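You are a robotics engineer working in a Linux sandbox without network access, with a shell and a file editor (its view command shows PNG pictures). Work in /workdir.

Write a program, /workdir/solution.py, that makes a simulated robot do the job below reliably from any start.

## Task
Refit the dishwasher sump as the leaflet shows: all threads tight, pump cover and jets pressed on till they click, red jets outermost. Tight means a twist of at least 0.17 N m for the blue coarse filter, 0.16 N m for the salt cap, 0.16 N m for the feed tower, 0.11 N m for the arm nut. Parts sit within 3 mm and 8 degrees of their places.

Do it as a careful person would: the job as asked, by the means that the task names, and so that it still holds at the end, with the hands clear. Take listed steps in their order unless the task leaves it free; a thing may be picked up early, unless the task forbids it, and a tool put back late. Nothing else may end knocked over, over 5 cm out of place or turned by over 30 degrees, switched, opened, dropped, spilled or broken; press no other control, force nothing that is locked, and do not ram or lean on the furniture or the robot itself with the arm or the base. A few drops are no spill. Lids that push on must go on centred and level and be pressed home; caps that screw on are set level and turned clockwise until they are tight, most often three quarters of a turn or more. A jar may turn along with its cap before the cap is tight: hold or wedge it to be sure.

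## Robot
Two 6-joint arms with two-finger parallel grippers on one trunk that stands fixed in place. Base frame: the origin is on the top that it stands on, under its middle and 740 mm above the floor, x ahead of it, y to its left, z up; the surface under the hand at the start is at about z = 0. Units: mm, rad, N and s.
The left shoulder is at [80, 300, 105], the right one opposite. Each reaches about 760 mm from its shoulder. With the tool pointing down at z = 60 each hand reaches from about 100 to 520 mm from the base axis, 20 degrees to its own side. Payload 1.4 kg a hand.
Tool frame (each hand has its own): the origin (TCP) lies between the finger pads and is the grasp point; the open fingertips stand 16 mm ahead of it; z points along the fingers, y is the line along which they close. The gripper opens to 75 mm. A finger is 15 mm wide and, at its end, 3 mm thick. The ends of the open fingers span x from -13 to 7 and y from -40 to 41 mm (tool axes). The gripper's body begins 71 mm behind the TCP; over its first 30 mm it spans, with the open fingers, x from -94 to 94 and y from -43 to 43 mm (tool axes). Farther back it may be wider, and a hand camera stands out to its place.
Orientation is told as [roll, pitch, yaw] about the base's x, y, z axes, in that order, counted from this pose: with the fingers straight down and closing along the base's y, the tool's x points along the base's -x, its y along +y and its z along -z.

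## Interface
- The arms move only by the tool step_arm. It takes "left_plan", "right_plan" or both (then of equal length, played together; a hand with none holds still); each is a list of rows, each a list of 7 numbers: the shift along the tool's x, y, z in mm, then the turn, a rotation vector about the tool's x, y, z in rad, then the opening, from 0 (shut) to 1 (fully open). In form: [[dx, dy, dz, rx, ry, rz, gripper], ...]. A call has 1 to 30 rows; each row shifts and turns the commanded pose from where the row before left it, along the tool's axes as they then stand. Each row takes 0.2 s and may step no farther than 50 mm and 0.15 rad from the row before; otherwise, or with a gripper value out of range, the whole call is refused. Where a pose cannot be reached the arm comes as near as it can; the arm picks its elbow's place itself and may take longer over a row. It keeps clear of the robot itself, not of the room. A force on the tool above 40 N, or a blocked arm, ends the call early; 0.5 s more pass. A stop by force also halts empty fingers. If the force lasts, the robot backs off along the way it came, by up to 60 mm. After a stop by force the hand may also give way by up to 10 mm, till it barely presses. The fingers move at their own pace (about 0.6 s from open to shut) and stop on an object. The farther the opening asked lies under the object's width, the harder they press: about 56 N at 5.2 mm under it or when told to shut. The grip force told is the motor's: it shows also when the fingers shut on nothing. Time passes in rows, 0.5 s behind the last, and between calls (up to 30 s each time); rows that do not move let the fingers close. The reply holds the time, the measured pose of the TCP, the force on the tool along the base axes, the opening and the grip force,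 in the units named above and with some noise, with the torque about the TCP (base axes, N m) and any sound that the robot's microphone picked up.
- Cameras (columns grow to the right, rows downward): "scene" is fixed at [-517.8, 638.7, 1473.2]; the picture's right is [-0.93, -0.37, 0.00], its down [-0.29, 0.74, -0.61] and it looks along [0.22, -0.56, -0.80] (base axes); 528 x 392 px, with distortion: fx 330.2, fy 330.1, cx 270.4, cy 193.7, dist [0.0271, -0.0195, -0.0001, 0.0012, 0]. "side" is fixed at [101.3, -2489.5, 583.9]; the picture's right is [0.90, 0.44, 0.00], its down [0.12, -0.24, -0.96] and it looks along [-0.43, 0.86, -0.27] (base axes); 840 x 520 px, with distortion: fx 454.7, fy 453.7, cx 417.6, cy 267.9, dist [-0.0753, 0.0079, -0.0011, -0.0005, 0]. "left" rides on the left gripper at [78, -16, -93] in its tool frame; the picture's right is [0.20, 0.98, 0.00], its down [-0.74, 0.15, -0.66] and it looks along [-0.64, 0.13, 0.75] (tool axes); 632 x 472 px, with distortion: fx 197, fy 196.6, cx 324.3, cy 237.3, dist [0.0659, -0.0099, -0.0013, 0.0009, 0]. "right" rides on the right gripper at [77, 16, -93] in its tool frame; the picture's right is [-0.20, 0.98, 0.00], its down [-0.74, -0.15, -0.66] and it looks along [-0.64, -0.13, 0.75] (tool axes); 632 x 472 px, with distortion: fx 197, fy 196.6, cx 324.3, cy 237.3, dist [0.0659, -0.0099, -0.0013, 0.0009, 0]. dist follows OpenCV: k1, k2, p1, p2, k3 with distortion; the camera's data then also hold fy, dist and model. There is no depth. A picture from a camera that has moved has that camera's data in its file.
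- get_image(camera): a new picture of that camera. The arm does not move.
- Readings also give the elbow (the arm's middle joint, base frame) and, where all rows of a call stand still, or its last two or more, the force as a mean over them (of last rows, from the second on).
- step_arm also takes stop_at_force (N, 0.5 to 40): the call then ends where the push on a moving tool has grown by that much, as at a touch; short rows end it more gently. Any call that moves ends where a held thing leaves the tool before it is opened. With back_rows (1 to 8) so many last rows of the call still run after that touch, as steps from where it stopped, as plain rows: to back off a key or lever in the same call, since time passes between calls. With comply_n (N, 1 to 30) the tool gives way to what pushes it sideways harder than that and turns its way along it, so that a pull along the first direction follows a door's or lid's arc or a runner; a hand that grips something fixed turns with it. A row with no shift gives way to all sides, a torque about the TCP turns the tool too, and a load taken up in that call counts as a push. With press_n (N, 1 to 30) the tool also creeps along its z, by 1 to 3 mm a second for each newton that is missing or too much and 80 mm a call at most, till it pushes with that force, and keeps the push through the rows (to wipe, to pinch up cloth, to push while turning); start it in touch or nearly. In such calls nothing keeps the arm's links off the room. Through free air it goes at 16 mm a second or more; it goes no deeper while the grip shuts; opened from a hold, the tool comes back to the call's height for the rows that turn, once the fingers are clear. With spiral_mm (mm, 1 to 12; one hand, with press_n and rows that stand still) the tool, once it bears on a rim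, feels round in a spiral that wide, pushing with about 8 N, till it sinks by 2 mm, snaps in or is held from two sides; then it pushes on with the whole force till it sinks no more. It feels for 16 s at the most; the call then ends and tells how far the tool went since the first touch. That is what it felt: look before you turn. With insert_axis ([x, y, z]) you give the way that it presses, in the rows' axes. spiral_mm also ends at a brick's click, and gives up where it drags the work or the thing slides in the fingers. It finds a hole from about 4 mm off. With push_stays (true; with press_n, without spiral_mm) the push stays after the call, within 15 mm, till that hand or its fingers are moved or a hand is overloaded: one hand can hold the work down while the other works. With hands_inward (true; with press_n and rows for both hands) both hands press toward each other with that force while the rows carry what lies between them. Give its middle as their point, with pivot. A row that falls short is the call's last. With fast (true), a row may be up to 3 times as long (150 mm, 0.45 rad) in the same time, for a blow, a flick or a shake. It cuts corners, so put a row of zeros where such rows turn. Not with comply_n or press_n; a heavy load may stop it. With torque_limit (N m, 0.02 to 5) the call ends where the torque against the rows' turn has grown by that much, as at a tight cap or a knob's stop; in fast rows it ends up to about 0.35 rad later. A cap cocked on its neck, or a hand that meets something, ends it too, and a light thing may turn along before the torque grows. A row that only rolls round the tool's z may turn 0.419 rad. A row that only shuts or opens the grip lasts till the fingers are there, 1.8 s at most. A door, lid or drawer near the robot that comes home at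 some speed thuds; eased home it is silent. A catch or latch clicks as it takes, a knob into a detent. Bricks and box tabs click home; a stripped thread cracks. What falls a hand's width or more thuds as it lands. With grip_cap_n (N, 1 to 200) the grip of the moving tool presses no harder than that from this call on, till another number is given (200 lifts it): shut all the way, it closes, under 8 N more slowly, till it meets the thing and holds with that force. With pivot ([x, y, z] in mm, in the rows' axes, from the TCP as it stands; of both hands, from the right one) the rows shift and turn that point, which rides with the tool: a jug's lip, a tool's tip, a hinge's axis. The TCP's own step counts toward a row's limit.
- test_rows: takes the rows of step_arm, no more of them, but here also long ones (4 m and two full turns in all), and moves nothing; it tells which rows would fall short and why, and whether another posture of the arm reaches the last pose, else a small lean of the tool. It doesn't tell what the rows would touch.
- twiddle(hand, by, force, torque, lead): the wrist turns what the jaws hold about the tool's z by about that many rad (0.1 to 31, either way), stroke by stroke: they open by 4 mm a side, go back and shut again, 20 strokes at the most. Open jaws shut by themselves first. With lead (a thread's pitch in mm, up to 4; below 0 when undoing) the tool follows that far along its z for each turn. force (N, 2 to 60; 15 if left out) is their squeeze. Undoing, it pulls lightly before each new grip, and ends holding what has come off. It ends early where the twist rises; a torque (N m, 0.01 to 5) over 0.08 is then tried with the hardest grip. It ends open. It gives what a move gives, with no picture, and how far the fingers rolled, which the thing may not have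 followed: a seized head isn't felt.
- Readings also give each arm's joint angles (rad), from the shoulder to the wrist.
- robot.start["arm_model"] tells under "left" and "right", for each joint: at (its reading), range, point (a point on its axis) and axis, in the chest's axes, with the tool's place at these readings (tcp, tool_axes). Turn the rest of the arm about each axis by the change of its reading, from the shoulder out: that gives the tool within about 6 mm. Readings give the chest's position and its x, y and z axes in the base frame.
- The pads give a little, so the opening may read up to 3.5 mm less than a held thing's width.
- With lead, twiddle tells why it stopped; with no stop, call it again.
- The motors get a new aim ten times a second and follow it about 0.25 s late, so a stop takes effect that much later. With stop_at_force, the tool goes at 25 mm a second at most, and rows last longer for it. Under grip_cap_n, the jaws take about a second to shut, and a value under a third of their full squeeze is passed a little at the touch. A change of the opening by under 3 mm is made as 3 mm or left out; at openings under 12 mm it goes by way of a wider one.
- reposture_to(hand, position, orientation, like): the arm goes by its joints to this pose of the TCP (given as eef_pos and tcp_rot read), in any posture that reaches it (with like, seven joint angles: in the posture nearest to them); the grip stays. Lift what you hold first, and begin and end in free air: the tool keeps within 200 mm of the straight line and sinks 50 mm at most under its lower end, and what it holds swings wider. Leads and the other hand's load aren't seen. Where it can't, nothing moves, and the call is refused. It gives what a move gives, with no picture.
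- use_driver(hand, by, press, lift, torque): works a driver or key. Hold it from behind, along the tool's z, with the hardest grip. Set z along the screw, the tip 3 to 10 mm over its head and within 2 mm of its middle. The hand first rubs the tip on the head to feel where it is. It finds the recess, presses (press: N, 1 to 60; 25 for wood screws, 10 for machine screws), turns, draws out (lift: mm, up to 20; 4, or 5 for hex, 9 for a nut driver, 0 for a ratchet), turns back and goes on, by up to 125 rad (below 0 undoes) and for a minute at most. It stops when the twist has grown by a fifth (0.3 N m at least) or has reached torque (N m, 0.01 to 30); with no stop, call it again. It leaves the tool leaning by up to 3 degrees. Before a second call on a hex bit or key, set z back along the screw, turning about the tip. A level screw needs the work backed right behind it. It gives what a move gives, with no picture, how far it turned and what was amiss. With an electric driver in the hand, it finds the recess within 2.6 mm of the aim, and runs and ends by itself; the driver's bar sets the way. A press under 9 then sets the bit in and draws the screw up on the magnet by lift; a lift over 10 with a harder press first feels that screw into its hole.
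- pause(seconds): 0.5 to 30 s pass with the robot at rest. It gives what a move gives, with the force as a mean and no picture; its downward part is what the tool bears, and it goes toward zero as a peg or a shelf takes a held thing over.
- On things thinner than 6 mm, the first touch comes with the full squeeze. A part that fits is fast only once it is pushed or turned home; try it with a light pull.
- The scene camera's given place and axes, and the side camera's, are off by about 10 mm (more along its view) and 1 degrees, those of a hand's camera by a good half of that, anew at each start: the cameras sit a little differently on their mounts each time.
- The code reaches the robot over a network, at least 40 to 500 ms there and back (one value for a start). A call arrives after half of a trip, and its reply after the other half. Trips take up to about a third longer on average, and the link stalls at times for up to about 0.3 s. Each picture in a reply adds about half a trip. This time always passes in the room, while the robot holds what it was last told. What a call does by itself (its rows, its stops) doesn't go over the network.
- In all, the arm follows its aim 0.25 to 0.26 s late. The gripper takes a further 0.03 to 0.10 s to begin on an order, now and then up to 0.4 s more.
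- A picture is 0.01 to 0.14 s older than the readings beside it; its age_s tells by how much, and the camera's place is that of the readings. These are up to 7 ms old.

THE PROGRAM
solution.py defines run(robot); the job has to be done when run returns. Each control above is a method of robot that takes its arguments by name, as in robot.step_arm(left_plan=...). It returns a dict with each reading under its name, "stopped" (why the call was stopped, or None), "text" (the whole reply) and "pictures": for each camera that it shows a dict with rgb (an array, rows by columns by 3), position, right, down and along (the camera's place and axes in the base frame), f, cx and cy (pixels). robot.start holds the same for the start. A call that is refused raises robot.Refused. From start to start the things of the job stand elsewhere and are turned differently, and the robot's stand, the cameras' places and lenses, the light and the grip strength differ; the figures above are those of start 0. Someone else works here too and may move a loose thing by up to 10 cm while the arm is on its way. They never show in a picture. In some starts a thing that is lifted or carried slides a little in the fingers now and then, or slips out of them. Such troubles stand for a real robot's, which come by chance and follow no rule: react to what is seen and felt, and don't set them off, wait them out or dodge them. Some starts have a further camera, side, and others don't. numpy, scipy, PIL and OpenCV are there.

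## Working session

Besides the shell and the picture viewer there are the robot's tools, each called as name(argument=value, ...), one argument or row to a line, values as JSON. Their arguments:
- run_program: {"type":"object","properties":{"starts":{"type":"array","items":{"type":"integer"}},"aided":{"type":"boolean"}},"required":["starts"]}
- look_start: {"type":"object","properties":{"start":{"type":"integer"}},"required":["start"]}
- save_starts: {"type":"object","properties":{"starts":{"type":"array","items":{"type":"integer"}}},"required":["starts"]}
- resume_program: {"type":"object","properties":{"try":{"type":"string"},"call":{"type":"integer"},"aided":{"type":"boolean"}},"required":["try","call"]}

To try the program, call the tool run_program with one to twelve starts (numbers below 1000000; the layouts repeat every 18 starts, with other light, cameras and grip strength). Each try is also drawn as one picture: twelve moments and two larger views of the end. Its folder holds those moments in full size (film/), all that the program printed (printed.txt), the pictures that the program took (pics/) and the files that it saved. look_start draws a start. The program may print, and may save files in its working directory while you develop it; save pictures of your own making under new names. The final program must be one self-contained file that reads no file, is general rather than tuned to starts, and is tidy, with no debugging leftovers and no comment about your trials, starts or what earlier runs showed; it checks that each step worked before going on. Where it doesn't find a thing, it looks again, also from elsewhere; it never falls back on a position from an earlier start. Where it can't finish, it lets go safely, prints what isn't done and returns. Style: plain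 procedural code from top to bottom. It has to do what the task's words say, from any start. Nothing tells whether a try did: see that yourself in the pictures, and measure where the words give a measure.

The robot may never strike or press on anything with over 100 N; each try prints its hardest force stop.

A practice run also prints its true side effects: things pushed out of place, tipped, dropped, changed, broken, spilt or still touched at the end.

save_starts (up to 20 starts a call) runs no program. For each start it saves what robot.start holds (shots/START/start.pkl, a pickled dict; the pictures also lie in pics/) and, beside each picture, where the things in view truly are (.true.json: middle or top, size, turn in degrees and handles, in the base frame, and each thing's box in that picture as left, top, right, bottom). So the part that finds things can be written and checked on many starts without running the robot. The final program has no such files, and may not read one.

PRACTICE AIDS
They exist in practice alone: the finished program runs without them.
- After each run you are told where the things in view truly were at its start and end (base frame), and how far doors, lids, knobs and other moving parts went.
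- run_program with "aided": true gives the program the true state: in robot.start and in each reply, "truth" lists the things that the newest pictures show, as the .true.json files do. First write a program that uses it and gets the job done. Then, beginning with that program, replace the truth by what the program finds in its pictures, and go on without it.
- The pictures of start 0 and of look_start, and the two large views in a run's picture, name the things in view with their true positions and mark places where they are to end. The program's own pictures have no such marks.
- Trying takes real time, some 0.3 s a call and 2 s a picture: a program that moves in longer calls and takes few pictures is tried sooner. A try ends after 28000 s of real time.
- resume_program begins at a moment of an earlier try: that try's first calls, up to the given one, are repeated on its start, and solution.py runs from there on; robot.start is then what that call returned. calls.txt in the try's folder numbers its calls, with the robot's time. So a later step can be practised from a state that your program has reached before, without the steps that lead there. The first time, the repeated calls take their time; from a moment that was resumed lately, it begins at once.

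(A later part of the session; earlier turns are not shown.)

```bash
cd /workdir; cat src/i_handling.py | head -330
```

```text
from h_planning import *

# ---------------------------------------------------------------- looking closely


def travel(job, arm, T):
    """Takes a hand through free air to a pose, once the other is at rest."""
    for other in job.arms.values():
        if other is not arm and norm(other.q - joints_to(other, rest_pose(other))) > 0.3:
            follow(job, other, way_to(job, other, rest_pose(other)))
    for caution in (1, 2, 4):
        reply = follow(job, arm, way_to(job, arm, T, caution))
        if norm(difference(true_pose(arm), T)[:3]) < 25 and not reply["stopped"]:
            return
    raise Setback("the hand did not get through")


def views_of(job, part, point):
    """Two close views of a place, by the hand that sees it best."""
    offers = [(arm, *look_poses(job, arm, part, point)) for arm in job.arms.values()]
    arm, poses, _ = min(offers, key=lambda o: o[2] + 0.5 * (norm(o[0].q - joints_to(o[0], rest_pose(o[0]))) < 0.3))
    arm.opening, views = 75, []
    for T in poses:
        travel(job, arm, T)
        views.append(look(job, arm))
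    return views


def overview(job):
    views = []
    for arm in job.arms.values():
        arm.opening = 75
        for place in SURVEY:
            travel(job, arm, polar_pose(arm, *place))
            views.append(look(job, arm))
            views[-1].slopes = None
    return views


def inspect(job, part):
    """Finds a part's pose from close by.

    Where it isn't, the search widens: to the whole bench, and then to the places that other parts hold on little evidence.
    """
    loose = [other for other in job.parts if other is not part and not other.seated and other.T is not None]
    for overviews, least in enumerate((0.43, 0.43, 0.4, 0.36)):
        for other in loose * (overviews == 2):
            other.score *= 0.8
        if overviews:
            find_parts(job, overview(job), [part])
        places, tried = [] if part.T is None else [apply(part.T, part.middle)], []
        if overviews or part.score <= SURE:
            places += part.places
        while places and len(tried) < 4:
            point = places.pop(0)
            if any(norm(point - p) < 25 for p in tried):
                continue
            tried.append(point)
            views = views_of(job, part, point)
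            if views and norm((point - seat_of(job, part).T[:3, 3])[:2]) < 40 and see_on_seat(job, part, views):
                return
            found = seek(job, views, part, point, 50, 12) if views else []
            if found and 0.3 < found[0].score < 0.58:
                found = [fit_all_turns(job, views, part, found[0])]
            note(job, "  inspect", point, views and views[0].arm.name, [(f.score, apply(f.T, part.middle), np.degrees(angle_between(f.T[:3, 2], UP))) for f in found[:4]])
            for view in views: snap(job, view, part, found[0].T if found else frame(p=point), "inspect %.2f" % (found[0].score if found else 0))  # DEV
            expected = found and part.score > 0.4 and norm(apply(found[0].T, part.middle) - apply(part.T, part.middle)) < 10
            if found and found[0].score > least - 0.1 * expected:
                part.T, part.score = learn_height(job, views[0], part, found[0].T), max(found[0].score, SURE + 0.01)
                for other in loose:
                    if taken(job, other, apply(other.T, other.skin), 3):
                        other.T, other.score = None, 0.
                return
            around = seek(job, views, part, point, 170) if views else []
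            places = [apply(f.T, part.middle) for f in around[:1] if f.score > 0.3] + places
    raise Unfinished("the " + part.name + " was not found")


def see_again(job, part, view, slack):
    """Corrects the pose of a part that has been seen, and makes sure that it is still there."""
    tilt = 0.015 if part.T[2, 2] > 0.998 else 0.05
    spread = [slack, slack, 1 + min(height_doubt(view, part.T[:3, 3]), slack), tilt, tilt, 0.06]
    others = mounted(job, part) + [([BOARD], shifted(job.board, -3 * UP))]
    tries = [fit([view], part.shape, part.T, belief(part.T, part.middle, spread), others, shift, (5, 3))
             for shift in (0, int(3 * slack))]
    found = max(tries, key=lambda f: f.score + 0.3 * colour_contrast(view, part, f.T, f.T))
    contrast = colour_contrast(view, part, found.T, found.T)
    note(job, "  again", difference(found.T, part.T)[:3], found.score, found.count, contrast)
    snap(job, view, part, found.T, "again %.2f" % found.score)
    if found.count > 15 and (found.score < 0.33 or contrast < 0.1 and part.colour != "grey"):
        part.seated = False
        raise Setback("it is no longer where it was")
    part.T = found.T


def see_load(job, arm, view):
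    """Finds how the part lies in the fingers: it can slide along the pads and pivot between them."""
    part, T = arm.load, view.tool @ arm.held
    pinch, found = apply(inverse(arm.held), 8 * UP), None
    for slack, angle in [(1, 0), (2, 0), (2, .2), (2, -.2), (2, .45), (2, -.45), (2, .7), (2, -.7)]:
        T0 = swung(T, apply(T, pinch), angle * view.tool[:3, 1])
        pivoting = 0.002 * min(part.size, 30) * slack
        prior = belief(T0, pinch, [2.5 * slack, 1.2, 2.5 * slack, .03, pivoting, .03], view.tool[:3, :3])
        other = fit([view], part.shape, T0, prior, mounted(job, part), 12 * (slack - 1), (6, 3))
        other.score -= 6 * abs(angle) / max(part.size, 20)
        if found is None or other.score > found.score + max(0.04, 6 / (1 + found.count)):
            found = other
        if found.score > 0.6:
            break
    note(job, "  load", difference(inverse(view.tool) @ found.T, arm.held) * (1, 1, 1, 57.3, 57.3, 57.3), found.score, found.count, "y", (inverse(view.tool) @ found.T)[1, 3])
    snap(job, view, part, found.T, "load %.2f" % found.score)
    if found.score > 0.3:
        part.T, arm.held = found.T, inverse(view.tool) @ found.T


def see_support(job, part, view):
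    """Corrects the pose of the tower or the spray arm, for a part that goes on it; tells whether that was seen."""
    if part.kind not in SUPPORTS:
        return True
    under = part_of(job, SUPPORTS[part.kind])
    others = mounted(job, under) + [(part.shape, part.T)] * (part.T is not None and not part.seated)
    T0 = frame(upright(under.T), apply(job.sump, (*TOWER_SEAT, SEATS[under.kind][1])))
    prior = [1.5, 1.5, 1, .01, .01]
    tries = [fit([view], under.shape, T0, prior + [0.02], others, reaches=reaches) for reaches in ((3,), (8, 4))]
    for angle in sorted(np.arange(-7, 9) * np.pi / 16, key=abs) * (under.kind == "spray arm"):
        if max(f.score for f in tries) < 0.5:
            tries.append(fit([view], under.shape, T0 @ frame(turns(2, angle)), prior + [0.1], others, reaches=(16, 8, 4)))
    found = max(tries, key=lambda f: f.score)
    note(job, "  support", difference(found.T, T0) * (1, 1, 1, 57.3, 57.3, 57.3), found.score, found.count, len(tries))
    snap(job, view, under, found.T, "support %.2f" % found.score)
    move_seated(job, under, found.T if found.score > 0.37 else T0)
    return found.score > 0.37


def see_sump(job):
    """Looks at the sump anew, which may have been pushed, and at the spray arm, which turns freely."""
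    spray_arm = part_of(job, "spray arm")
    allow_drift(job, 2)
    for view in views_of(job, spray_arm, apply(job.sump, 60 * UP))[1:]:
        if spray_arm.seated:
            see_support(job, part_of(job, "jet"), view)


def upright(T):
    return turn(aligning(T[:3, 2], UP)) @ T[:3, :3]


def move_seated(job, part, T):
    """Notes a new pose of a part on the sump; the jets go along with the spray arm."""
    for jet in job.parts:
        if jet.kind == "jet" and jet.seated and part.kind == "spray arm":
            jet.T = T @ inverse(part.T) @ jet.T
    part.T = T


def skew(job, part):
    """The angle by which the spray arm is off the sump's long axis."""
    x, y, _ = job.sump[:3, :3].T @ part.T[:3, 0]
    return np.arctan2(y, x) % np.pi - np.pi / 2


def see_on_seat(job, part, views):
    """Tells whether a part is seen at its seat, and notes whether it sits there centred, level and low enough."""
    see_support(job, part, views[0])
    seat, others = seat_of(job, part), mounted(job, part)
    last = seat.T if part.T is None else part.T
    swing = .15 if part.kind == "spray arm" else .01
    heights = {seat.T[2, 3], seat.bearing, np.clip(last[2, 3], seat.T[2, 3], seat.rim)}
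    snug = max((fit(views, part.shape, frame(upright(last), (*seat.T[:2, 3], z)), [.8, .8, 3, .015, .015, swing], others,
                    reaches=(5, 3)) for z in heights), key=lambda f: f.score)
    free = max((fit(views, part.shape, T, belief(T, part.middle, [5, 5, 5, .2, .2, swing]), others, reaches=(10, 5, 3),
                    seed=seed) for T in (snug.T, last) for seed in range(2)), key=lambda f: f.score)
    found = snug if snug.score > free.score - 0.08 else free
    depths = np.arange(-9, 10.)[:, None] * (found is free and len(views) == 1)
    feet = found.T[:3, 3] + depths * unit(found.T[:3, 3] - views[0].T[:3, 3])
    miss = norm(feet - feet.clip(seat.T[:3, 3] - 2 * UP, (*seat.T[:2, 3], seat.bearing + 1))).min()
    note(job, "  on seat", "snug", snug.T[:3, 3] - seat.T[:3, 3], snug.score, "free", free.T[:3, 3] - seat.T[:3, 3], np.degrees(angle_between(free.T[:3, 2], UP)), free.score, snug.count, "miss", miss)
    snap(job, views[0], part, found.T, "seat %.2f" % found.score)
    coloured = part.colour == "grey" or max(colour_contrast(v, part, found.T, found.T) for v in views) > 0.15
    seen = found.score > 0.4 and coloured
    part.seated = seen and miss < 2.8 and angle_between(found.T[:3, 2], UP) < 0.12
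    if seen:
        move_seated(job, part, snug.T if part.seated else found.T)
        part.score = 1.
    return seen


# ---------------------------------------------------------------- taking and putting down


def close_on(job, arm, part, G, width, tolerance=1.5):
    """Brings the open hand to the grasp G on a part, and shuts it."""
    opening = arm.opening
    settle(job, arm, part.T @ G, 8 * UP, tolerance, 3)
    miss = apply(inverse(true_pose(arm)), apply(part.T @ G, 8 * UP)) - 8 * UP
    if norm(miss) > 3: note(job, "  far", miss, "q", arm.q * 100, "want", joints_to(arm, part.T @ G) * 100, "aim", arm.aim * 100, "F", arm.force)  # DEV
    if norm(miss) > 5.5:
        raise Setback("the hand did not get down to it")
    set_grip(job, arm, 0)
    note(job, "  grip", arm.name, "miss", miss, "width", arm.width, width, "F", arm.force)
    if not -5.8 < arm.width - width < 2.5:
        set_grip(job, arm, opening)
        raise Setback("the fingers did not close on it as they should")
    arm.load, arm.held = part, shifted(inverse(G), miss * (1, 0, 1))


def grip(job, arm, part, T, width, opening, above):
    """Closes a hand on a part, aiming anew by a look from above and by one from right at it."""
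    G, arm.opening = inverse(part.T) @ T, opening
    travel(job, arm, above)
    see_again(job, part, look(job, arm), 2 if part.seated else 6)
    glide(job, arm, part.T @ G, 12)
    if not part.seated:
        see_again(job, part, look(job, arm), 2.5)
    close_on(job, arm, part, G, width)


def held_down(job, arm):
    """Tells by a light pull whether the load is fast to what it sits on."""
    follow(job, arm, [arm.q], down=0)
    T = true_pose(arm)
    glide(job, arm, shifted(T, 7 * UP), down=0)
    note(job, "    pull", (true_pose(arm) - T)[:3, 3], "F", arm.force)
    return true_pose(arm)[2, 3] < T[2, 3] + 2.5


def lift(job, arm):
    """Raises the load clear of what it rests on, and sees how it lies in the fingers."""
    part, seat = arm.load, seat_of(job, arm.load)
    on_seat = norm((part.T - seat.T)[:2, 3]) < 15
    if on_seat and part.T[2, 3] < seat.rim + 3 and held_down(job, arm):
        part.seated = True
        let_go(job, arm, lambda T: shifted(T, 35 * UP))
        raise Setback("it has caught on its seat")
    part.seated, T = False, true_pose(arm)
    rise = max(14, seat.rim + 10 - part.T[2, 3]) if on_seat else 14
    end = backed_off(shifted(T, (rise - 14) * UP), 40)
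    follow(job, arm, line(arm, T, shifted(T, rise * UP)) + [joints_to(arm, end)], 14)
    see_load(job, arm, look(job, arm))


def pick(job, part, move):
    part.failed.append((move.hand, move.pick))
    grip(job, move.arm, part, move.pick, move.width, move.opening, backed_off(move.pick, 40))
    job.origin = part.T
    lift(job, move.arm)
    part.failed.pop()
    part.misses = 0


def lower(job, arm, P, least):
    """Lowers the load, turned as P and over its place, until it is held up or its foot is at the least height."""
    goal = arm.load.T[2, 3]
    while goal > least and arm.load.T[2, 3] < goal + 2.5:
        goal = max(min(arm.load.T[2, 3], goal) - 7, least)
        glide(job, arm, shifted(P, (goal - P[2, 3]) * UP) @ inverse(arm.held), 4, down=0)
        note(job, "    lower", goal - P[2, 3], (arm.load.T - P)[:3, 3], "F", arm.force)


def let_go(job, arm, away):
    """Eases the push, opens, and draws the hand back to a pose that the function gives."""
    follow(job, arm, [arm.q], down=1)
    arm.load = None
    set_grip(job, arm, arm.width + 12)
    glide(job, arm, away(true_pose(arm)), 16)


def set_down(job, arm, P):
    """Lowers the load from over a resting pose until the ground bears it, and lets go."""
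    part = arm.load
    glide(job, arm, shifted(P, 4 * UP) @ inverse(arm.held), 12)
    lower(job, arm, P, P[2, 3] - 17)
    let_go(job, arm, lambda T: backed_off(T, 45))
    part.T, part.places = rested(job, part, part.T), []


def put_down(job, arm, places):
    """Sets the load down on the best of some resting poses that the hand can reach, or nearly reach."""
    part, G = arm.load, inverse(arm.held)
    for rise in (0, 2, 5):
        poses, costs = resting_costs(job, arm, part, shifted(places, rise * UP), G[None], np.array([arm.width + 9]))
        costs = costs[:, 0] + 0.5 * (places[:, 2, 2] < 0.9) + 1.5 * (np.arange(len(places)) > 0)
        if costs.min() < BARRED:
            P = poses[costs.argmin(), 0] @ arm.held
            note(job, "  put down", rise, P[:3, 3], np.degrees(angle_between(P[:3, 2], UP)), costs.min())
            travel(job, arm, backed_off(P @ G, 25))
            see_load(job, arm, look(job, arm))
            set_down(job, arm, P)
            return
    raise Setback("it cannot be put down as it is held")


# ---------------------------------------------------------------- fitting


def wiggle(job, arm, P, radius):
    """Rubs the load round a small circle, so that it drops over the rim that holds it up."""
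    T = shifted(P, (arm.load.T[2, 3] - P[2, 3]) * UP) @ inverse(arm.held)
    circle = np.vstack([radius * SPINS[::3, :3, 0], radius * EX, 0 * EX])
    follow(job, arm, joints_to(arm, shifted(T, circle)), 0.75 * radius, down=5)
    note(job, "    wiggle", radius, (arm.load.T - P)[:3, 3], "F", arm.force)


def rub_down(job, arm, P):
    """Lowers the load, rubbing it round where it is held up; tells whether it has got down onto its seat."""
    part, seat = arm.load, seat_of(job, arm.load)
    for radius in (1, 2.5, 4.5, 2.5, 0):
        lower(job, arm, P, seat.bearing - 4)
        if part.T[2, 3] < min(seat.bearing + 2.5, seat.rim - 4) or not radius:
            return part.T[2, 3] < seat.bearing + 3
        wiggle(job, arm, P, radius)


def tipping(T, x):
    """How the spray arm turns from the pose T once a push on the nipple at x has taken up the play of its bearing."""
    return PLAY * np.sign(x) * T[:3, 1]


def slip_over(job, arm, P):
    """Lowers a jet and sees whether it is over its nipple. If it stands on top, that tells how far it is from the camera."""
    part, under = arm.load, part_of(job, "spray arm")
    lower(job, arm, P, P[2, 3] - PLAY * abs(part.nipple) - 1)
    wiggle(job, arm, P, 1.2)
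    view = make_view(take_picture(job, arm), np.eye(4))
    place_view(arm, view)
    sight, before = unit(part.T[:3, 3] - view.T[:3, 3]), part.T
    see_load(job, arm, view)
    x, y, _ = apply(inverse(under.T), part.T[:3, 3])
    poses = [under.T @ frame(turns(2, angle)) for angle in (0, y / x)]
    found = max((fit([view], under.shape, swung(T, apply(T, 9 * UP), tipping(T, x)), [1.5, 1.5, 1.5, .02, .02, .03],
```

```bash
cd /workdir; cat dev/rp.py dev/ld.py dev/sb.py; python dev/sb.py 028 2000 "DROP" 2 14 | cut -c1-220 | tail -70
```

```text
# offline replay of a run's pictures: readings are derived from the pictures' camera poses
import os; os.environ['OPENBLAS_NUM_THREADS']='1'; os.environ['OMP_NUM_THREADS']='1'
import sys,glob,json,re; sys.path.insert(0,'/workdir/dev')
from dbg import *
from j_job import *
import j_job
cv2.setNumThreads(1)
from scipy.spatial.transform import Rotation
def pic(f):
    j=json.load(open(f[:-3]+'json')); j['rgb']=cv2.imread(f)[...,::-1]; return j
def camT(j): return frame(Rotation.from_matrix(np.array([j[k] for k in ('right','down','along')]).T).as_matrix(),j['position'])
S0=pickle.load(open('/workdir/shots/65/start.pkl','rb'))
MOUNT={h:inverse(read_pose(S0,h))@camT(S0['pictures'][h]) for h in ('left','right')}
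def put(r,h,f):
    T=camT(pic(f))@inverse(MOUNT[h]); r[h+'_eef_pos']=T[:3,3]; r[h+'_tcp_rot']=Rotation.from_matrix(T[:3,:3]@np.diag([-1.,1,-1])).as_euler('xyz')
class Replay:
    Refused=ValueError
    def __init__(s,d):
        d='/workdir/runs/'+d; s.start=dict(S0); s.d=d
        for h in ('left','right'): put(s.start,h,f'{d}/pics/000_{h}.png')
        s.fs=[f for f in sorted(glob.glob(d+'/pics/*.png'),key=lambda f:int(os.path.basename(f).split('_')[0])) if not os.path.basename(f).startswith('000')]; s.i=0
    def hand(s): return s.fs[s.i].split('_')[-1][:-4]
    def reading(s):
        r=dict(s.start); r['text']=''; r['stopped']=None; put(r,s.hand(),s.fs[s.i]); return r
    def step_arm(s,**k): return s.reading()
    def get_image(s,camera):
        assert camera==s.hand(); s.i+=1; return dict(text='',pictures={camera:pic(s.fs[s.i-1])})
    def view(s,job,n): return s.nth(job,[int(os.path.basename(f).split('_')[0]) for f in s.fs].index(n))
    def nth(s,job,i):
        s.i=i; arm=job.arms[s.hand()]; take_readings(arm,s.reading()); return look(job,arm)
def fresh(R):
    return Record(robot=R,arms={h:new_arm(R.start,h) for h in ('left','right')},parts=[new_part(*e) for e in PARTS],sump=None,board=None,leaflet=None,drift=np.zeros((6,6)),clicks=0,origin=None,rng=np.random.default_rng(0))
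def surveyed(d):
    """job and views after the survey, cached"""
    R=Replay(d); job=fresh(R); f=f'/workdir/tmp/sv/{d}.pkl'; os.makedirs('/workdir/tmp/sv',exist_ok=True)
    if os.path.exists(f):
        job.arms,job.sump,job.board,Ts=pickle.load(open(f,'rb')); views=[]
        for fn,(h,q,tool,T) in zip(R.fs,Ts):
            v=make_view(pic(fn),T,[(gripper_solids(75),tool)]); v.arm,v.q,v.tool=job.arms[h],q,tool; views.append(v)
    else:
        views=survey(job)
        for arm in job.arms.values(): learn_grey(job,arm,views)
        pickle.dump((job.arms,job.sump,job.board,[(v.arm.name,v.q,v.tool,v.T) for v in views]),open(f,'wb'))
    job.leaflet=find_leaflet(job,views)
    return R,job,views
def runs(*names): return [os.path.basename(d) for n in names for d in sorted(glob.glob(f'/workdir/runs/{n}_start*'))]
from n1 import *
import glob
def run_data(run,call):
    job=pickle.load(open(f'/workdir/runs/{run}/job{call}.pkl','rb')); job.robot=None
    names=sorted([os.path.basename(f)[:-4] for f in glob.glob(f'/workdir/runs/{run}/pics/*.png')],key=lambda n:int(n.split('_')[0])); names=[n for n in names if int(n.split('_')[0])>0]
    fresh=[new_part(*e) for e in PARTS]
    for p,q in zip(job.parts,fresh):
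        for k,v in q.__dict__.items():
            if k in ('shape','tilts','outline','skin','middle','size','shade') or k not in p.__dict__: p.__dict__[k]=v
    def view(k,width=75):
        v,arm=load(names[k-1],job,run,width); locate_view(job,arm,v); return v
    return job,view
import sys,re
# sb.py run start pattern before after [nth]
run,s,pat,b,a=sys.argv[1:6]; L=[l for l in open(f'/workdir/runs/{run}_start{s}/log.txt').read().split('\n') if not re.match(r'    sump 0|  ! \d+ t \S+ stops so far: \d+$',l)]
idx=[i for i,l in enumerate(L) if re.search(pat,l)]
if len(sys.argv)>6: idx=[idx[int(k)] for k in sys.argv[6].split(',')]
last=-1
for i in idx:
    for k in range(max(i-int(b),last+1,0),min(i+int(a)+1,len(L))): print(re.sub(r' wall.*','',L[k])[:190]); last=k
    print('--')
DROP salt strainer travel row 4 of 6 call 59
SETBACK salt strainer it slipped out of the fingers
KEEP 61
  on seat snug [-1.1 0.4 -6.3] 0.28 free [-7.0 0.9 0.1] 9.26 0.33 155 miss 4.48
      #13 p28 seat 0.28: mine-true [76.9 93.1 16.8] true [358.0, -33.0, 24.0] tilt 180 yaw 145.0 [11.0, 36.0]
  inspect [421.4 50.8 47.4] left ((0.13 [448.6 55.9 53.1] 27.93) (0.13 [443.5 62.8 54.0] 89.94) (0.13 [451.9 61.5 52.7] 89.88) (0.12 [443.4 59.8 52.8] 89.87))
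      #14 p28 inspect 0.13: mine-true [84.9 88.8 29.1] true [358.0, -33.0, 24.0] tilt 180 yaw 145.0 [11.0, 36.0]
      #15 p28 inspect 0.13: mine-true [84.9 88.8 29.1] true [358.0, -33.0, 24.0] tilt 180 yaw 145.0 [11.0, 36.0]
  inspect [363.7 -33.0 21.6] left ((0.73 [364.2 -35.1 19.3] 179.60) (0.73 [364.2 -35.0 19.3] 179.57) (0.72 [364.2 -35.0 19.3] 179.60) (0.37 [364.1 -35.0 19.5] 0.29))
      #16 p30 inspect 0.73: mine-true [0.4 -1.7 -4.7] true [358.0, -33.0, 24.0] tilt 180 yaw 145.0 [11.0, 36.0]
      #17 p30 inspect 0.73: mine-true [0.4 -1.7 -4.7] true [358.0, -33.0, 24.0] tilt 180 yaw 145.0 [11.0, 36.0]
  plan left 9.52 lean -140.00 36.40 joints (-0.95 0.38 1.82 0.41 -0.43 -0.63) True
  again [0.1 0.0 1.6] 0.55 83 0.81
      #18 p31 again 0.55: mine-true [1.0 -1.6 -2.9] true [358.0, -33.0, 24.0] tilt 180 yaw 145.0 [11.0, 36.0]
  again [0.4 1.1 -0.8] 0.54 80 0.35
--
  load [-0.2 -0.2 -0.5 0.2 -0.6 -0.1] 0.48 235 y -0.25
      #40 p53 load 0.48: mine-true [-0.3 0.9 1.0] true [407.0, 554.0, 69.0] tilt 0 yaw 12.0 [48.0, 90.0]
DROP fine filter travel row 2 of 9 call 148
SETBACK fine filter it slipped out of the fingers
KEEP 150
  inspect [420.0 449.3 32.3] left ((0.01 [404.5 450.3 31.2] 0.08) (0.01 [412.2 448.2 32.0] 0.05) (0.01 [401.9 450.0 30.3] 0.04) (0.01 [422.4 444.8 31.9] 0.03))
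      #41 p57 inspect 0.01: mine-true [-14.1 -76.1 -0.8] true [413.0, 527.0, 32.0] tilt 0 yaw 8.0 [11.0, 53.0]
      #42 p57 inspect 0.01: mine-true [-14.1 -76.1 -0.8] true [413.0, 527.0, 32.0] tilt 0 yaw 8.0 [11.0, 53.0]
  inspect [417.2 527.9 32.8] left ((0.54 [416.8 527.7 33.5] 0.46))
      #43 p59 inspect 0.54: mine-true [-1.8 1.3 1.5] true [413.0, 527.0, 32.0] tilt 0 yaw 8.0 [11.0, 53.0]
      #44 p59 inspect 0.54: mine-true [-1.8 1.3 1.5] true [413.0, 527.0, 32.0] tilt 0 yaw 8.0 [11.0, 53.0]
  plan left 2.54 lean 10.00 46.20 joints (0.57 0.61 1.30 1.07 0.04 0.13) False
  again [0.3 0.1 -1.3] 0.57 229 0.77
      #45 p60 again 0.57: mine-true [-1.5 1.3 0.0] true [413.0, 527.0, 32.0] tilt 0 yaw 8.0 [11.0, 53.0]
  again [-0.0 -0.1 0.4] 0.53 263 0.75
      #46 p61 again 0.53: mine-true [-1.6 1.2 0.4] true [413.0, 527.0, 32.0] tilt 0 yaw 8.0 [11.0, 53.0]
  grip left miss [-0.4 -0.9 0.9] width 44.80 46.20 F [0.8 0.9 3.5]
--
      #80 p95 load 0.42: mine-true [-1.1 1.6 0.8] true [358.0, 425.0, 67.0] tilt 91 yaw 60.0 [44.0, 89.0]
  put down 0 [311.6 472.3 29.6] 91.00 0.69
DROP feed tower travel row 24 of 27 call 369
SETBACK feed tower it slipped out of the fingers
KEEP 371
  inspect [282.6 497.6 29.1] left ((0.61 [288.8 484.3 30.0] 91.21) (0.61 [288.9 484.3 29.9] 91.19) (0.61 [288.9 484.4 29.9] 91.16) (0.61 [288.9 484.4 29.9] 91.18))
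      #81 p99 inspect 0.61: mine-true [-1.1 1.0 2.0] true [284.0, 484.0, 28.0] tilt 91 yaw -167.0 [5.0, 51.0]
      #82 p99 inspect 0.61: mine-true [-1.1 1.0 2.0] true [284.0, 484.0, 28.0] tilt 91 yaw -167.0 [5.0, 51.0]
  plan left 4.86 lean 50.00 34.20 joints (1.14 0.63 1.69 1.28 0.65 -0.48) False
  again [0.9 -1.7 1.8] 0.49 205 0.93
      #83 p100 again 0.49: mine-true [-0.7 -1.1 1.3] true [284.0, 484.0, 28.0] tilt 91 yaw -167.0 [5.0, 51.0]
  again [0.2 -0.4 0.1] 0.47 251 0.97
      #84 p101 again 0.47: mine-true [-0.5 -1.4 1.2] true [284.0, 484.0, 28.0] tilt 91 yaw -167.0 [5.0, 51.0]
  far [-3.0 1.7 9.6] q [114.9 63.5 167.4 132.3 67.4 -47.4] want [114.1 65.6 169.1 129.6 68.3 -47.1] aim [113.9 65.9 169.6 129.7 68.5 -47.1] F [-4.1 4.6 15.9]
SETBACK feed tower the hand did not get down to it
KEEP 387
  inspect [289.4 481.9 29.2] left ((0.58 [289.9 483.6 28.3] 90.97))
--
  load [-0.8 0.0 1.4 0.2 0.1 0.1] 0.60 377 y 0.02
      #108 p125 load 0.60: mine-true [0.3 -3.5 -0.8] true [243.0, 170.0, 62.0] tilt 0 yaw -90.0 [48.0, 75.0]
DROP spray arm travel row 3 of 7 call 526
SETBACK spray arm it slipped out of the fingers
KEEP 528
  inspect [344.4 155.2 48.8] left ((0.20 [323.4 165.3 48.8] 18.05) (0.15 [316.9 176.8 63.2] 37.29) (0.14 [304.4 140.6 53.1] 22.45) (0.14 [298.9 126.1 62.6] 22.11))
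      #109 p129 inspect 0.20: mine-true [75.4 3.1 24.8] true [242.0, 163.0, 24.0] tilt 161 yaw -93.0 [4.0, 43.0]
      #110 p129 inspect 0.20: mine-true [75.4 3.1 24.8] true [242.0, 163.0, 24.0] tilt 161 yaw -93.0 [4.0, 43.0]
  inspect [244.5 162.8 34.7] right ((0.70 [246.9 162.5 23.6] 159.65) (0.69 [246.9 162.6 23.6] 159.69) (0.69 [246.9 162.5 23.7] 159.61) (0.69 [246.9 162.6 23.6] 159.71))
      #111 p143 inspect 0.70: mine-true [-1.0 0.1 -0.4] true [242.0, 163.0, 24.0] tilt 161 yaw -93.0 [4.0, 43.0]
      #112 p143 inspect 0.70: mine-true [-1.0 0.1 -0.4] true [242.0, 163.0, 24.0] tilt 161 yaw -93.0 [4.0, 43.0]
  plan left 1003.76 lean 30.00 46.20 joints (-0.66 1.83 1.26 2.64 -0.22 -0.94) False
  plan left 1003.76 lean 30.00 46.20 joints (-0.66 1.83 1.26 2.64 -0.22 -0.94) False
  askew 1 0.02 49.00 [-0.1 -1.0 -0.0 -0.9 0.1 0.5 -0.5 0.1 -0.9]
SETBACK spray arm no hand can take it where it lies
KEEP 565
  inspect [246.9 162.5 23.8] left ((0.53 [248.2 160.7 22.6] 161.86))
--
```

```bash
cd /workdir; sed -n 330,600p src/i_handling.py; cat src/b_shapes.py | sed -n 1,102p
```

```text
    found = max((fit([view], under.shape, swung(T, apply(T, 9 * UP), tipping(T, x)), [1.5, 1.5, 1.5, .02, .02, .03],
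                     mounted(job, under) + [(part.shape, part.T)], reaches=reaches)
                 for T in poses for reaches in ((3,), (10, 5, 3))), key=lambda f: f.score)
    snap(job, view, under, found.T, "tipped %.2f" % found.score)
    if found.score < 0.37:
        return False
    move_seated(job, under, frame(upright(found.T), under.T[:3, 3]))
    foot, depth = apply(found.T, (part.nipple, 0, JET_FOOT)), np.clip(sight @ (before - part.T)[:3, 3], -4, 4)
    misses = part.T[:3, 3] + depth * sight - foot - np.linspace(0, 3, 7)[:, None] * found.T[:3, 2]
    along = misses @ sight
    doubt = np.hypot(along / 2.5, norm(misses - along[:, None] * sight) / 0.6).min()
    if doubt > 3:
        depth = np.clip(depth + (8.6 - misses[0, 2]) * sight[2] / (sight[2] ** 2 + 0.04), -4, 4)
    note(job, "  slip", misses[0], "sight", sight * 100, "doubt", doubt, "depth", depth, "score", found.score, "tilt", np.degrees(angle_between(found.T[:3, 2], UP)))
    part.T = shifted(part.T, depth * sight)
    arm.held = inverse(view.tool) @ part.T
    return doubt <= 3


def insert(job, arm):
    """Puts the load on its seat. Returns its pose there in the middle of a stroke, and the range of turn round that."""
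    part = arm.load
    (P,), (cost,), (span,) = seat_costs(job, arm, part, shifted(inverse(arm.held), 2.5 * UP)[None], arm.width)
    if cost >= BARRED:
        raise Setback("it cannot be fitted as it is held")
    R = P[:3, :3] @ turns(2, span)
    if part.kind == "jet":
        R = turn(tipping(part_of(job, "spray arm").T, part.nipple)) @ R
    for attempt in range(4):
        seat = seat_of(job, part)
        T = frame(R, (*seat.T[:2, 3], seat.rim + 9)) @ inverse(arm.held)
        if attempt:
            glide(job, arm, shifted(true_pose(arm), (seat.rim + 7 - part.T[2, 3]) * UP), 10, down=0)
        (glide if attempt else travel)(job, arm, T)
        view = look(job, arm)
        if not (attempt and part.kind == "jet"):
            see_load(job, arm, view)
        see_support(job, part, view)
        seat = seat_of(job, part)
        P = frame(R, seat.T[:3, 3])
        T = shifted(P, (seat.rim + 3.5 - P[2, 3]) * UP) @ inverse(arm.held)
        if ease(arm, T) < 0:
            raise Setback("it has slid too far in the fingers")
        glide(job, arm, T)
        settle(job, arm, T, arm.held[:3, 3], 0.8, 5)
        note(job, "  hover", (part.T - P)[:3, 3], np.degrees(angle_between(part.T[:3, 2], UP)), "rim", seat.rim - P[2, 3], "bearing", seat.bearing - P[2, 3])
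        part.seated = (slip_over if part.kind == "jet" else rub_down)(job, arm, P) or clicked(job, part)
        allow_drift(job, 0.7)
        if part.seated:
            return frame(R @ turns(2, -span), (*seat.T[:2, 3], min(part.T[2, 3], seat.bearing))), span
    raise Setback("it does not go onto its seat")


def arc(arm, P, G, first, last):
    """Joint readings that take the grasp G round a part's axis, from one angle to another counted from its pose P."""
    return joints_to(arm, P @ frame(turns(2, np.linspace(first, last, int(abs(last - first) / 0.1) + 2)[1:])) @ G)


def stroke(job, arm, P, span):
    """Turns the load clockwise through one stroke, in small steps once it resists; tells whether it is tight."""
    part, at = arm.load, span
    while at > 0.05 - span:
        goal, limit = (at - 0.07, {}) if part.firm else (-span, {"torque_limit": 0.15})
        reply = follow(job, arm, arc(arm, P, inverse(arm.held), at, goal), down=4, **limit)
        now = turn_vector(part.T[:3, :3] @ P[:3, :3].T)[2]
        part.turned = getattr(part, "turned", 0) + at - (now if reply["stopped"] else goal)  # DEV
        at = now if reply["stopped"] else goal
        twist = arm.torque[2] + np.cross(true_pose(arm)[:3, 3] - P[:3, 3], arm.force)[2] / 1000
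        note(job, "    stroke", np.degrees(part.turned), np.degrees([at, now]), "tz", twist, "F", arm.force, (part.T - P)[:3, 3], bool(reply["stopped"]))
        part.twist = twist - np.median(part.idle)
        part.firm = part.firm + 1 if reply["stopped"] or part.twist > 0.12 else 0
        if part.twist > 2.3 * THREADS[part.kind][0] or part.firm > 9:
            return True
        if not part.firm:
            part.idle.append(twist)
    return False


def tighten(job, arm, P, span, G, width):
    """Screws the load down stroke by stroke; tells whether it has come up tight."""
    part, seat = arm.load, seat_of(job, arm.load)
    pitch = THREADS[part.kind][1]
    for count in range(int(((seat.bearing - seat.T[2, 3]) / pitch + 1.5) * np.pi / span)):
        if stroke(job, arm, P, span):
            return True
        follow(job, arm, [arm.q], down=1)
        P[2, 3] = max(P[2, 3] - pitch * span / np.pi, seat.T[2, 3] - 1)
        arm.load, part.T = None, P @ frame(turns(2, span))
        set_grip(job, arm, min(width + 12, 75))
        follow(job, arm, arc(arm, P, G, -span, span), 46)
        if count % 5 == 3:
            see_again(job, part, look(job, arm), 1)
            P[:3, 3] = part.T[:3, 3]
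            part.T = P @ frame(turns(2, span))
        close_on(job, arm, part, G, width, 2)
    return False


def clicked(job, part):
    return part.kind in SNAPS and job.clicks > 0


def press_home(job, arm):
    """Pushes the load down harder and harder until it clicks."""
    part, q = arm.load, arm.q
    part.presses += 1
    for force in (9, 14, 19, 24, 30):
        if not clicked(job, part):
            follow(job, arm, [q], down=force)
            note(job, "    press", force, (part.T - seat_of(job, part).T)[:3, 3], "F", arm.force, job.clicks)


def leave_seated(job, arm):
    """Lets go of the load on its seat, and makes sure that it sits there: by its click, by a look, or by two more."""
    part = arm.load
    let_go(job, arm, lambda T: shifted(T, 35 * UP))
    allow_drift(job, 1.5 if part.kind in THREADS else 0.5)
    see_on_seat(job, part, [look(job, arm)])
    if clicked(job, part):
        part.T, part.seated, part.fast = seat_of(job, part).T, True, True
    if not part.seated:
        see_on_seat(job, part, views_of(job, part, apply(seat_of(job, part).T, part.middle)) or [look(job, arm)])
    if not part.seated:
        part.fast = False
        raise Setback("it does not sit on its seat")


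def seat_load(job, arm):
    """Puts the load on its seat, starts its thread or presses it home, and lets go."""
    part = arm.load
    P, span = insert(job, arm)
    part.turned = 0  # DEV
    part.firm, part.idle, part.presses = 0, [0.06], 0
    if part.kind in THREADS:
        stroke(job, arm, P, span)
    elif part.kind in SNAPS and true_pose(arm)[2, 2] < -0.65:
        press_home(job, arm)
    leave_seated(job, arm)


def reconsider(job, part):
    """Searches the whole bench for a part that the hands miss time and again: something else may pass for it."""
    last = part.T, part.score
    find_parts(job, overview(job), [part])
    if part.score <= SURE:
        part.T, part.score = last


def bring(job, part):
    """Takes a part to its seat, or to a place from which it can be taken better."""
    part.misses += 1
    if part.misses % 4 == 0:
        reconsider(job, part)
    inspect(job, part)
    if part.seated:
        return
    move = plan(job, part, 7) or plan(job, part, 3.5) or (plan_tipping if on_its_edge(part) else plan_askew)(job, part)
    if move is None:
        raise Setback("no hand can take it where it lies")
    arm = move.arm
    pick(job, part, move)
    if move.place is not None:
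        put_down(job, arm, np.vstack([move.place[None], free_places(job, part)]))
    else:
        seat_load(job, arm)


def take_seated(job, part):
    """Grips a part on its seat in the way that suits turning or pressing it best."""
    G, widths, own = grasps_of(part, job.arms["left"])
    offers = [(arm, *seat_costs(job, arm, part, G, widths[0])) for arm in job.arms.values()]
    costs = np.array([costs + own for _, _, costs, _ in offers])
    k, g = np.unravel_index(costs.argmin(), costs.shape)
    if costs.min() >= BARRED:
        raise Unfinished("no hand can work on the " + part.name)
    arm, P, span = offers[k][0], frame(offers[k][1][g, :3, :3], part.T[:3, 3]), offers[k][3][g]
    part.T = P @ frame(turns(2, span))
    grip(job, arm, part, part.T @ G[g], widths[g], min(widths[g] + 14, 75), shifted(part.T @ G[g], 35 * UP))
    P[:3, 3] = part.T[:3, 3]
    return arm, P, span, G[g], widths[g]


def straighten(job, part):
    """Turns the spray arm by a nipple or a jet until it lies along the sump, which then bears the push on the jets."""
    jets = {jet.nipple: jet for jet in job.parts if jet.kind == "jet" and jet.seated}
    G = grasps_of(part_of(job, "jet"), job.arms["left"])[0]
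    G, offers = (SPINS[:, None] @ G[G[:, 2, 2] < -0.6][::2]).reshape(-1, 4, 4), []
    for x, share, arm in [(x, share, arm) for x in NIPPLES for share in (1, 0.5) for arm in job.arms.values()]:
        angles, width = -skew(job, part) * share * np.linspace(0, 1, 3), 15.8 if x in jets else 7.6
        T = (part.T @ frame(turns(2, angles)) @ frame(p=(x, 0, JET_FOOT - 1.3 * (x not in jets))))[:, None] @ G
        costs = pose_costs(job, arm, jets.get(x), T, width + 14, shifted(T, 35 * UP)).max(0) + G[:, 2, 2]
        offers.append((costs.min() + 9 * (1 - share) + 60 / abs(x), arm, T[0, costs.argmin()], angles[-1], width))
    cost, arm, T, angle, width = min(offers, key=lambda o: o[0])
    if cost > BARRED / 2:
        raise Setback("no hand can turn it")
    note(job, "  straighten", arm.name, cost, np.degrees(angle), T[:3, 3])
    grip(job, arm, part, T, width, width + 14, shifted(T, 35 * UP))
    before = part.T
    follow(job, arm, arc(arm, before, inverse(arm.held), 0, angle), 14, down=0)
    after, part.T = part.T, before
    move_seated(job, part, after)
    leave_seated(job, arm)


def fasten(job, part):
    """Screws or presses home a part that sits on its seat. One that stays loose is set on anew."""
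    if part.kind == "spray arm":
        part.fast = abs(skew(job, part)) < 0.1
        if not part.fast:
            straighten(job, part)
    elif part.kind in THREADS:
        arm, *hold = take_seated(job, part)
        if tighten(job, arm, *hold):
            leave_seated(job, arm)
            part.fast = part.T[2, 3] < seat_of(job, part).T[2, 3] + 3 + 1.5 * part.checked
            part.firm, part.checked = 1, True
        else:
            lift(job, arm)
            seat_load(job, arm)
    elif part.kind in SNAPS:
        arm = take_seated(job, part)[0]
        if part.presses < 4:
            press_home(job, arm)
            leave_seated(job, arm)
        else:
            lift(job, arm)
            seat_load(job, arm)
    else:
        part.fast = True


def recover(job):
    """Frees both hands after a setback; what they still hold is put down."""
    for arm in job.arms.values():
        part = arm.load
        if part and arm.width > 3 and not (part.seated or clicked(job, part)):
            for way in (lay_aside, drop_gently):
                try:
                    if arm.load and arm.width > 3:
                        way(job, arm)
                except Setback:
                    pass
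        if arm.load:
            arm.load = None
            if not part.seated:
                part.score, part.T, part.places = 0., rested(job, part, part.T), []
            set_grip(job, arm, max(arm.width + 12, 30))
        if true_pose(arm)[2, 3] < 190:
            glide(job, arm, backed_off(true_pose(arm), 35), 12)


def lay_aside(job, arm):
    if arm.load.T[2, 3] < seat_of(job, arm.load).rim + 10:
        lift(job, arm)
    put_down(job, arm, np.vstack([free_places(job, arm.load), job.origin[None]]))


def drop_gently(job, arm):
    """Lets go of the load just over the place that it came from, however it is held."""
    part = arm.load
    P = rested(job, part, shifted(part.T, apply(job.origin, part.middle) - apply(part.T, part.middle)))
    follow(job, arm, way_to(job, arm, shifted(P, 25 * UP) @ inverse(arm.held)))
    set_down(job, arm, P)
from a_geometry import *
from scipy.spatial import ConvexHull

# ---------------------------------------------------------------- shapes (mm)


def lathe(profile, x=0., y=0., smooth=()):
    """A turned solid from (radius, height) corners; the smooth ones show no edge."""
    return Record(kind="lathe", profile=np.array(profile, float), at=np.array([x, y, 0.]), smooth=smooth)


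def hull(points, edges=()):
    """A convex solid, with the straight edges of it that pictures show."""
    points = np.array(points, float)
    return Record(kind="hull", points=points, at=points.mean(0), edges=np.array(edges, float).reshape(-1, 2, 3),
                  planes=np.unique(ConvexHull(points).equations.round(6), axis=0))


def prism(outline, bottom, top, rims):
    rings = [[(x, y, z) for x, y in outline] for z in (bottom, top)]
    return hull(rings[0] + rings[1], [(rings[k][i - 1], rings[k][i]) for k in rims for i in range(len(outline))])


def rounded(a, b, r):
    return [(sx * (a - r) + r * np.cos(t), sy * (b - r) + r * np.sin(t))
            for k, (sx, sy) in enumerate([(1, 1), (-1, 1), (-1, -1), (1, -1)])
            for t in np.radians(90 * k + np.arange(0, 91, 15))]


def wires(edges):
    """Edges that hide nothing."""
    return Record(kind="wires", edges=np.array(edges, float), at=np.zeros(3))


def box(low, high):
    return hull([(x, y, z) for x in (low[0], high[0]) for y in (low[1], high[1]) for z in (low[2], high[2])])


BOARD_TOP, PLATE_TOP = 11., 34.8
FILTER_SEAT, SALT_SEAT, PUMP_SEAT, TOWER_SEAT = (-18.1, 82.1), (36.1, -100.4), (-52.2, -52.4), (22.1, 0.)


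def collar(seat, outer, inner, top):
    return lathe([(outer, PLATE_TOP), (outer, top), (inner, top), (inner, PLATE_TOP)], *seat)


def stud(radius, bottom, top, x=0., y=0.):
    return lathe([(radius, bottom), (radius, top), (0, top)], x, y)


SUMP = [prism(rounded(93.9, 142.2, 30.5), 11.9, 31, [0]), prism(rounded(90.2, 138.4, 26.9), BOARD_TOP, 34.4, [1]),
        collar(FILTER_SEAT, 27, 23, 50.5), collar(SALT_SEAT, 22.1, 18.2, 47.6), collar(PUMP_SEAT, 22, 19, 46.1),
        stud(13.1, PLATE_TOP, 47.4, *TOWER_SEAT), stud(2.9, PLATE_TOP, 52.5, *PUMP_SEAT)]

NIPPLES, WING_TOP = (-125.4, -68.1, 68.1, 125.4), 15.5
WING = np.array([(12, -18.1), (140.2, -12), (148.1, -5.6), (148.1, 5.6), (140.2, 12), (12, 18.1)])
SHAPES = {
    "sieve": [lathe([(27.1, 0), (52.2, 0), (52.2, 2), (29.7, 2), (29.7, 15.6), (27.1, 15.6), (27.1, 0)], smooth=[6])],
    "strainer": [lathe([(0, 0), (18.1, 0), (18.1, 24.7), (15, 24.7), (15, 3.6), (0, 3.6)])],
    "impeller": [lathe([(0, 0), (17, 0), (17, 3.1), (7, 3.1), (7, 26.3), (0, 26.3)])],
    "fine filter": [lathe([(20.5, 0), (23, 0), (23, 7.6), (23, 33.8), (23, 42), (20.5, 42), (20.5, 33.8), (20.5, 7.6),
                           (20.5, 0)], smooth=[8])],
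    "pump cover": [lathe([(0, 30), (22.3, 30), (22.3, 0), (25.4, 0), (25.4, 30.5), (23.2, 33.1), (0, 33.1)])],
    "salt cap": [lathe([(0, 27), (22.5, 27), (22.5, 0), (26.2, 0), (26.2, 29), (24.1, 31.1), (9, 31.1), (0, 31.1)])],
    "coarse filter": [lathe([(0, 0), (19, 0), (19, 41.1), (25.2, 41.1), (25.2, 51.1), (0, 51.1)])],
    "tower": [lathe([(0, 12), (13.1, 12), (13.1, 0), (18.3, 0), (18.3, 14.8), (15.1, 23.4), (15.1, 58), (17.1, 58),
                     (17.1, 61.9), (8.1, 61.9), (8.1, 103.1), (0, 103.1)], smooth=[1])],
    "ring": [lathe([(9.3, 0), (16.1, 0), (16.1, 8.8), (9.3, 8.8), (9.3, 0)], smooth=[4])],
    "spray arm": [lathe([(8.2, 0), (23, 0), (23, 18.4), (8.2, 18.4), (8.2, 0)], smooth=[4]),
                  prism(WING, 3.6, WING_TOP, [0, 1]), prism(-WING, 3.6, WING_TOP, [0, 1])]
                 + [stud(3.9, WING_TOP, 24.6, x) for x in NIPPLES],
    "nut": [lathe([(0, 15), (8.3, 15), (8.3, 0), (15.4, 0), (15.4, 17.2), (12, 20.2), (0, 20.2)])],
    "jet": [lathe([(0, 10), (4.2, 10), (4.2, 0), (7.93, 0), (7.93, 13.9), (3.8, 18.2), (1.9, 18.2), (1.9, 12), (0, 12)],
                  smooth=[1, 7])],
}

# The right hand's fingers in its tool frame, y counted outward from each pad; the left hand is its mirror image.
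FINGER_LINES = np.array([
    [(7.8, 2.5, 12.4), (7.9, 7.2, -14.7), (8.3, 24.2, -56.2), (8.6, 23.9, -64.3), (7.2, .3, 12.3), (7, .8, -10),
     (7, 3.1, -50), (7.6, 3.2, -63.6), (-4.8, .1, 11), (-16.2, -.1, -4.3), (-46.6, 2, -37.2)],
    [(8.1, 1.2, 12.1), (8.6, 5.7, -15), (8.3, 21.2, -50.8), (6.6, 23.2, -62.4), (5.6, .1, 14.6), (6.3, 1, -10),
     (6.7, 3.2, -50), (8.2, 3.2, -62.7), (-4.5, -.2, 14.1), (-17.9, 0, -.8), (-48.6, 2.1, -35.3)]])
FINGER_EDGES = [(0, 1), (1, 2), (2, 3), (0, 4), (5, 6), (8, 9), (9, 10)]


def finger_wires(width, mirror):
    edges = []
    for lines, side, extra in zip(FINGER_LINES, (1, -1), ((3, 7), (4, 8))):
        corners = (lines + (0, width / 2, 0)) * (1, side * mirror, 1)
        edges += [corners[[i, j]] for i, j in FINGER_EDGES + [extra]]
    return [wires(edges)]


def gripper_solids(width):
    """What of the gripper can hide things from its camera."""
    sections = [(15.5, -6, 0, 3), (-14.7, -29, 0.3, 8), (-54, -70, 2, 25.5), (-70, -80, 2, 25.5)]
    solids = [box((-94, -50, -110), (10, 50, -60))]
    for side in (1, -1):
        rings = [[(x, side * (y + width / 2), z) for x in (back, 9) for y in (inner, outer)]
                 for z, back, inner, outer in sections]
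        solids += [hull(rings[0] + rings[1]), hull(rings[1] + rings[2] + rings[3])]
    return solids
```

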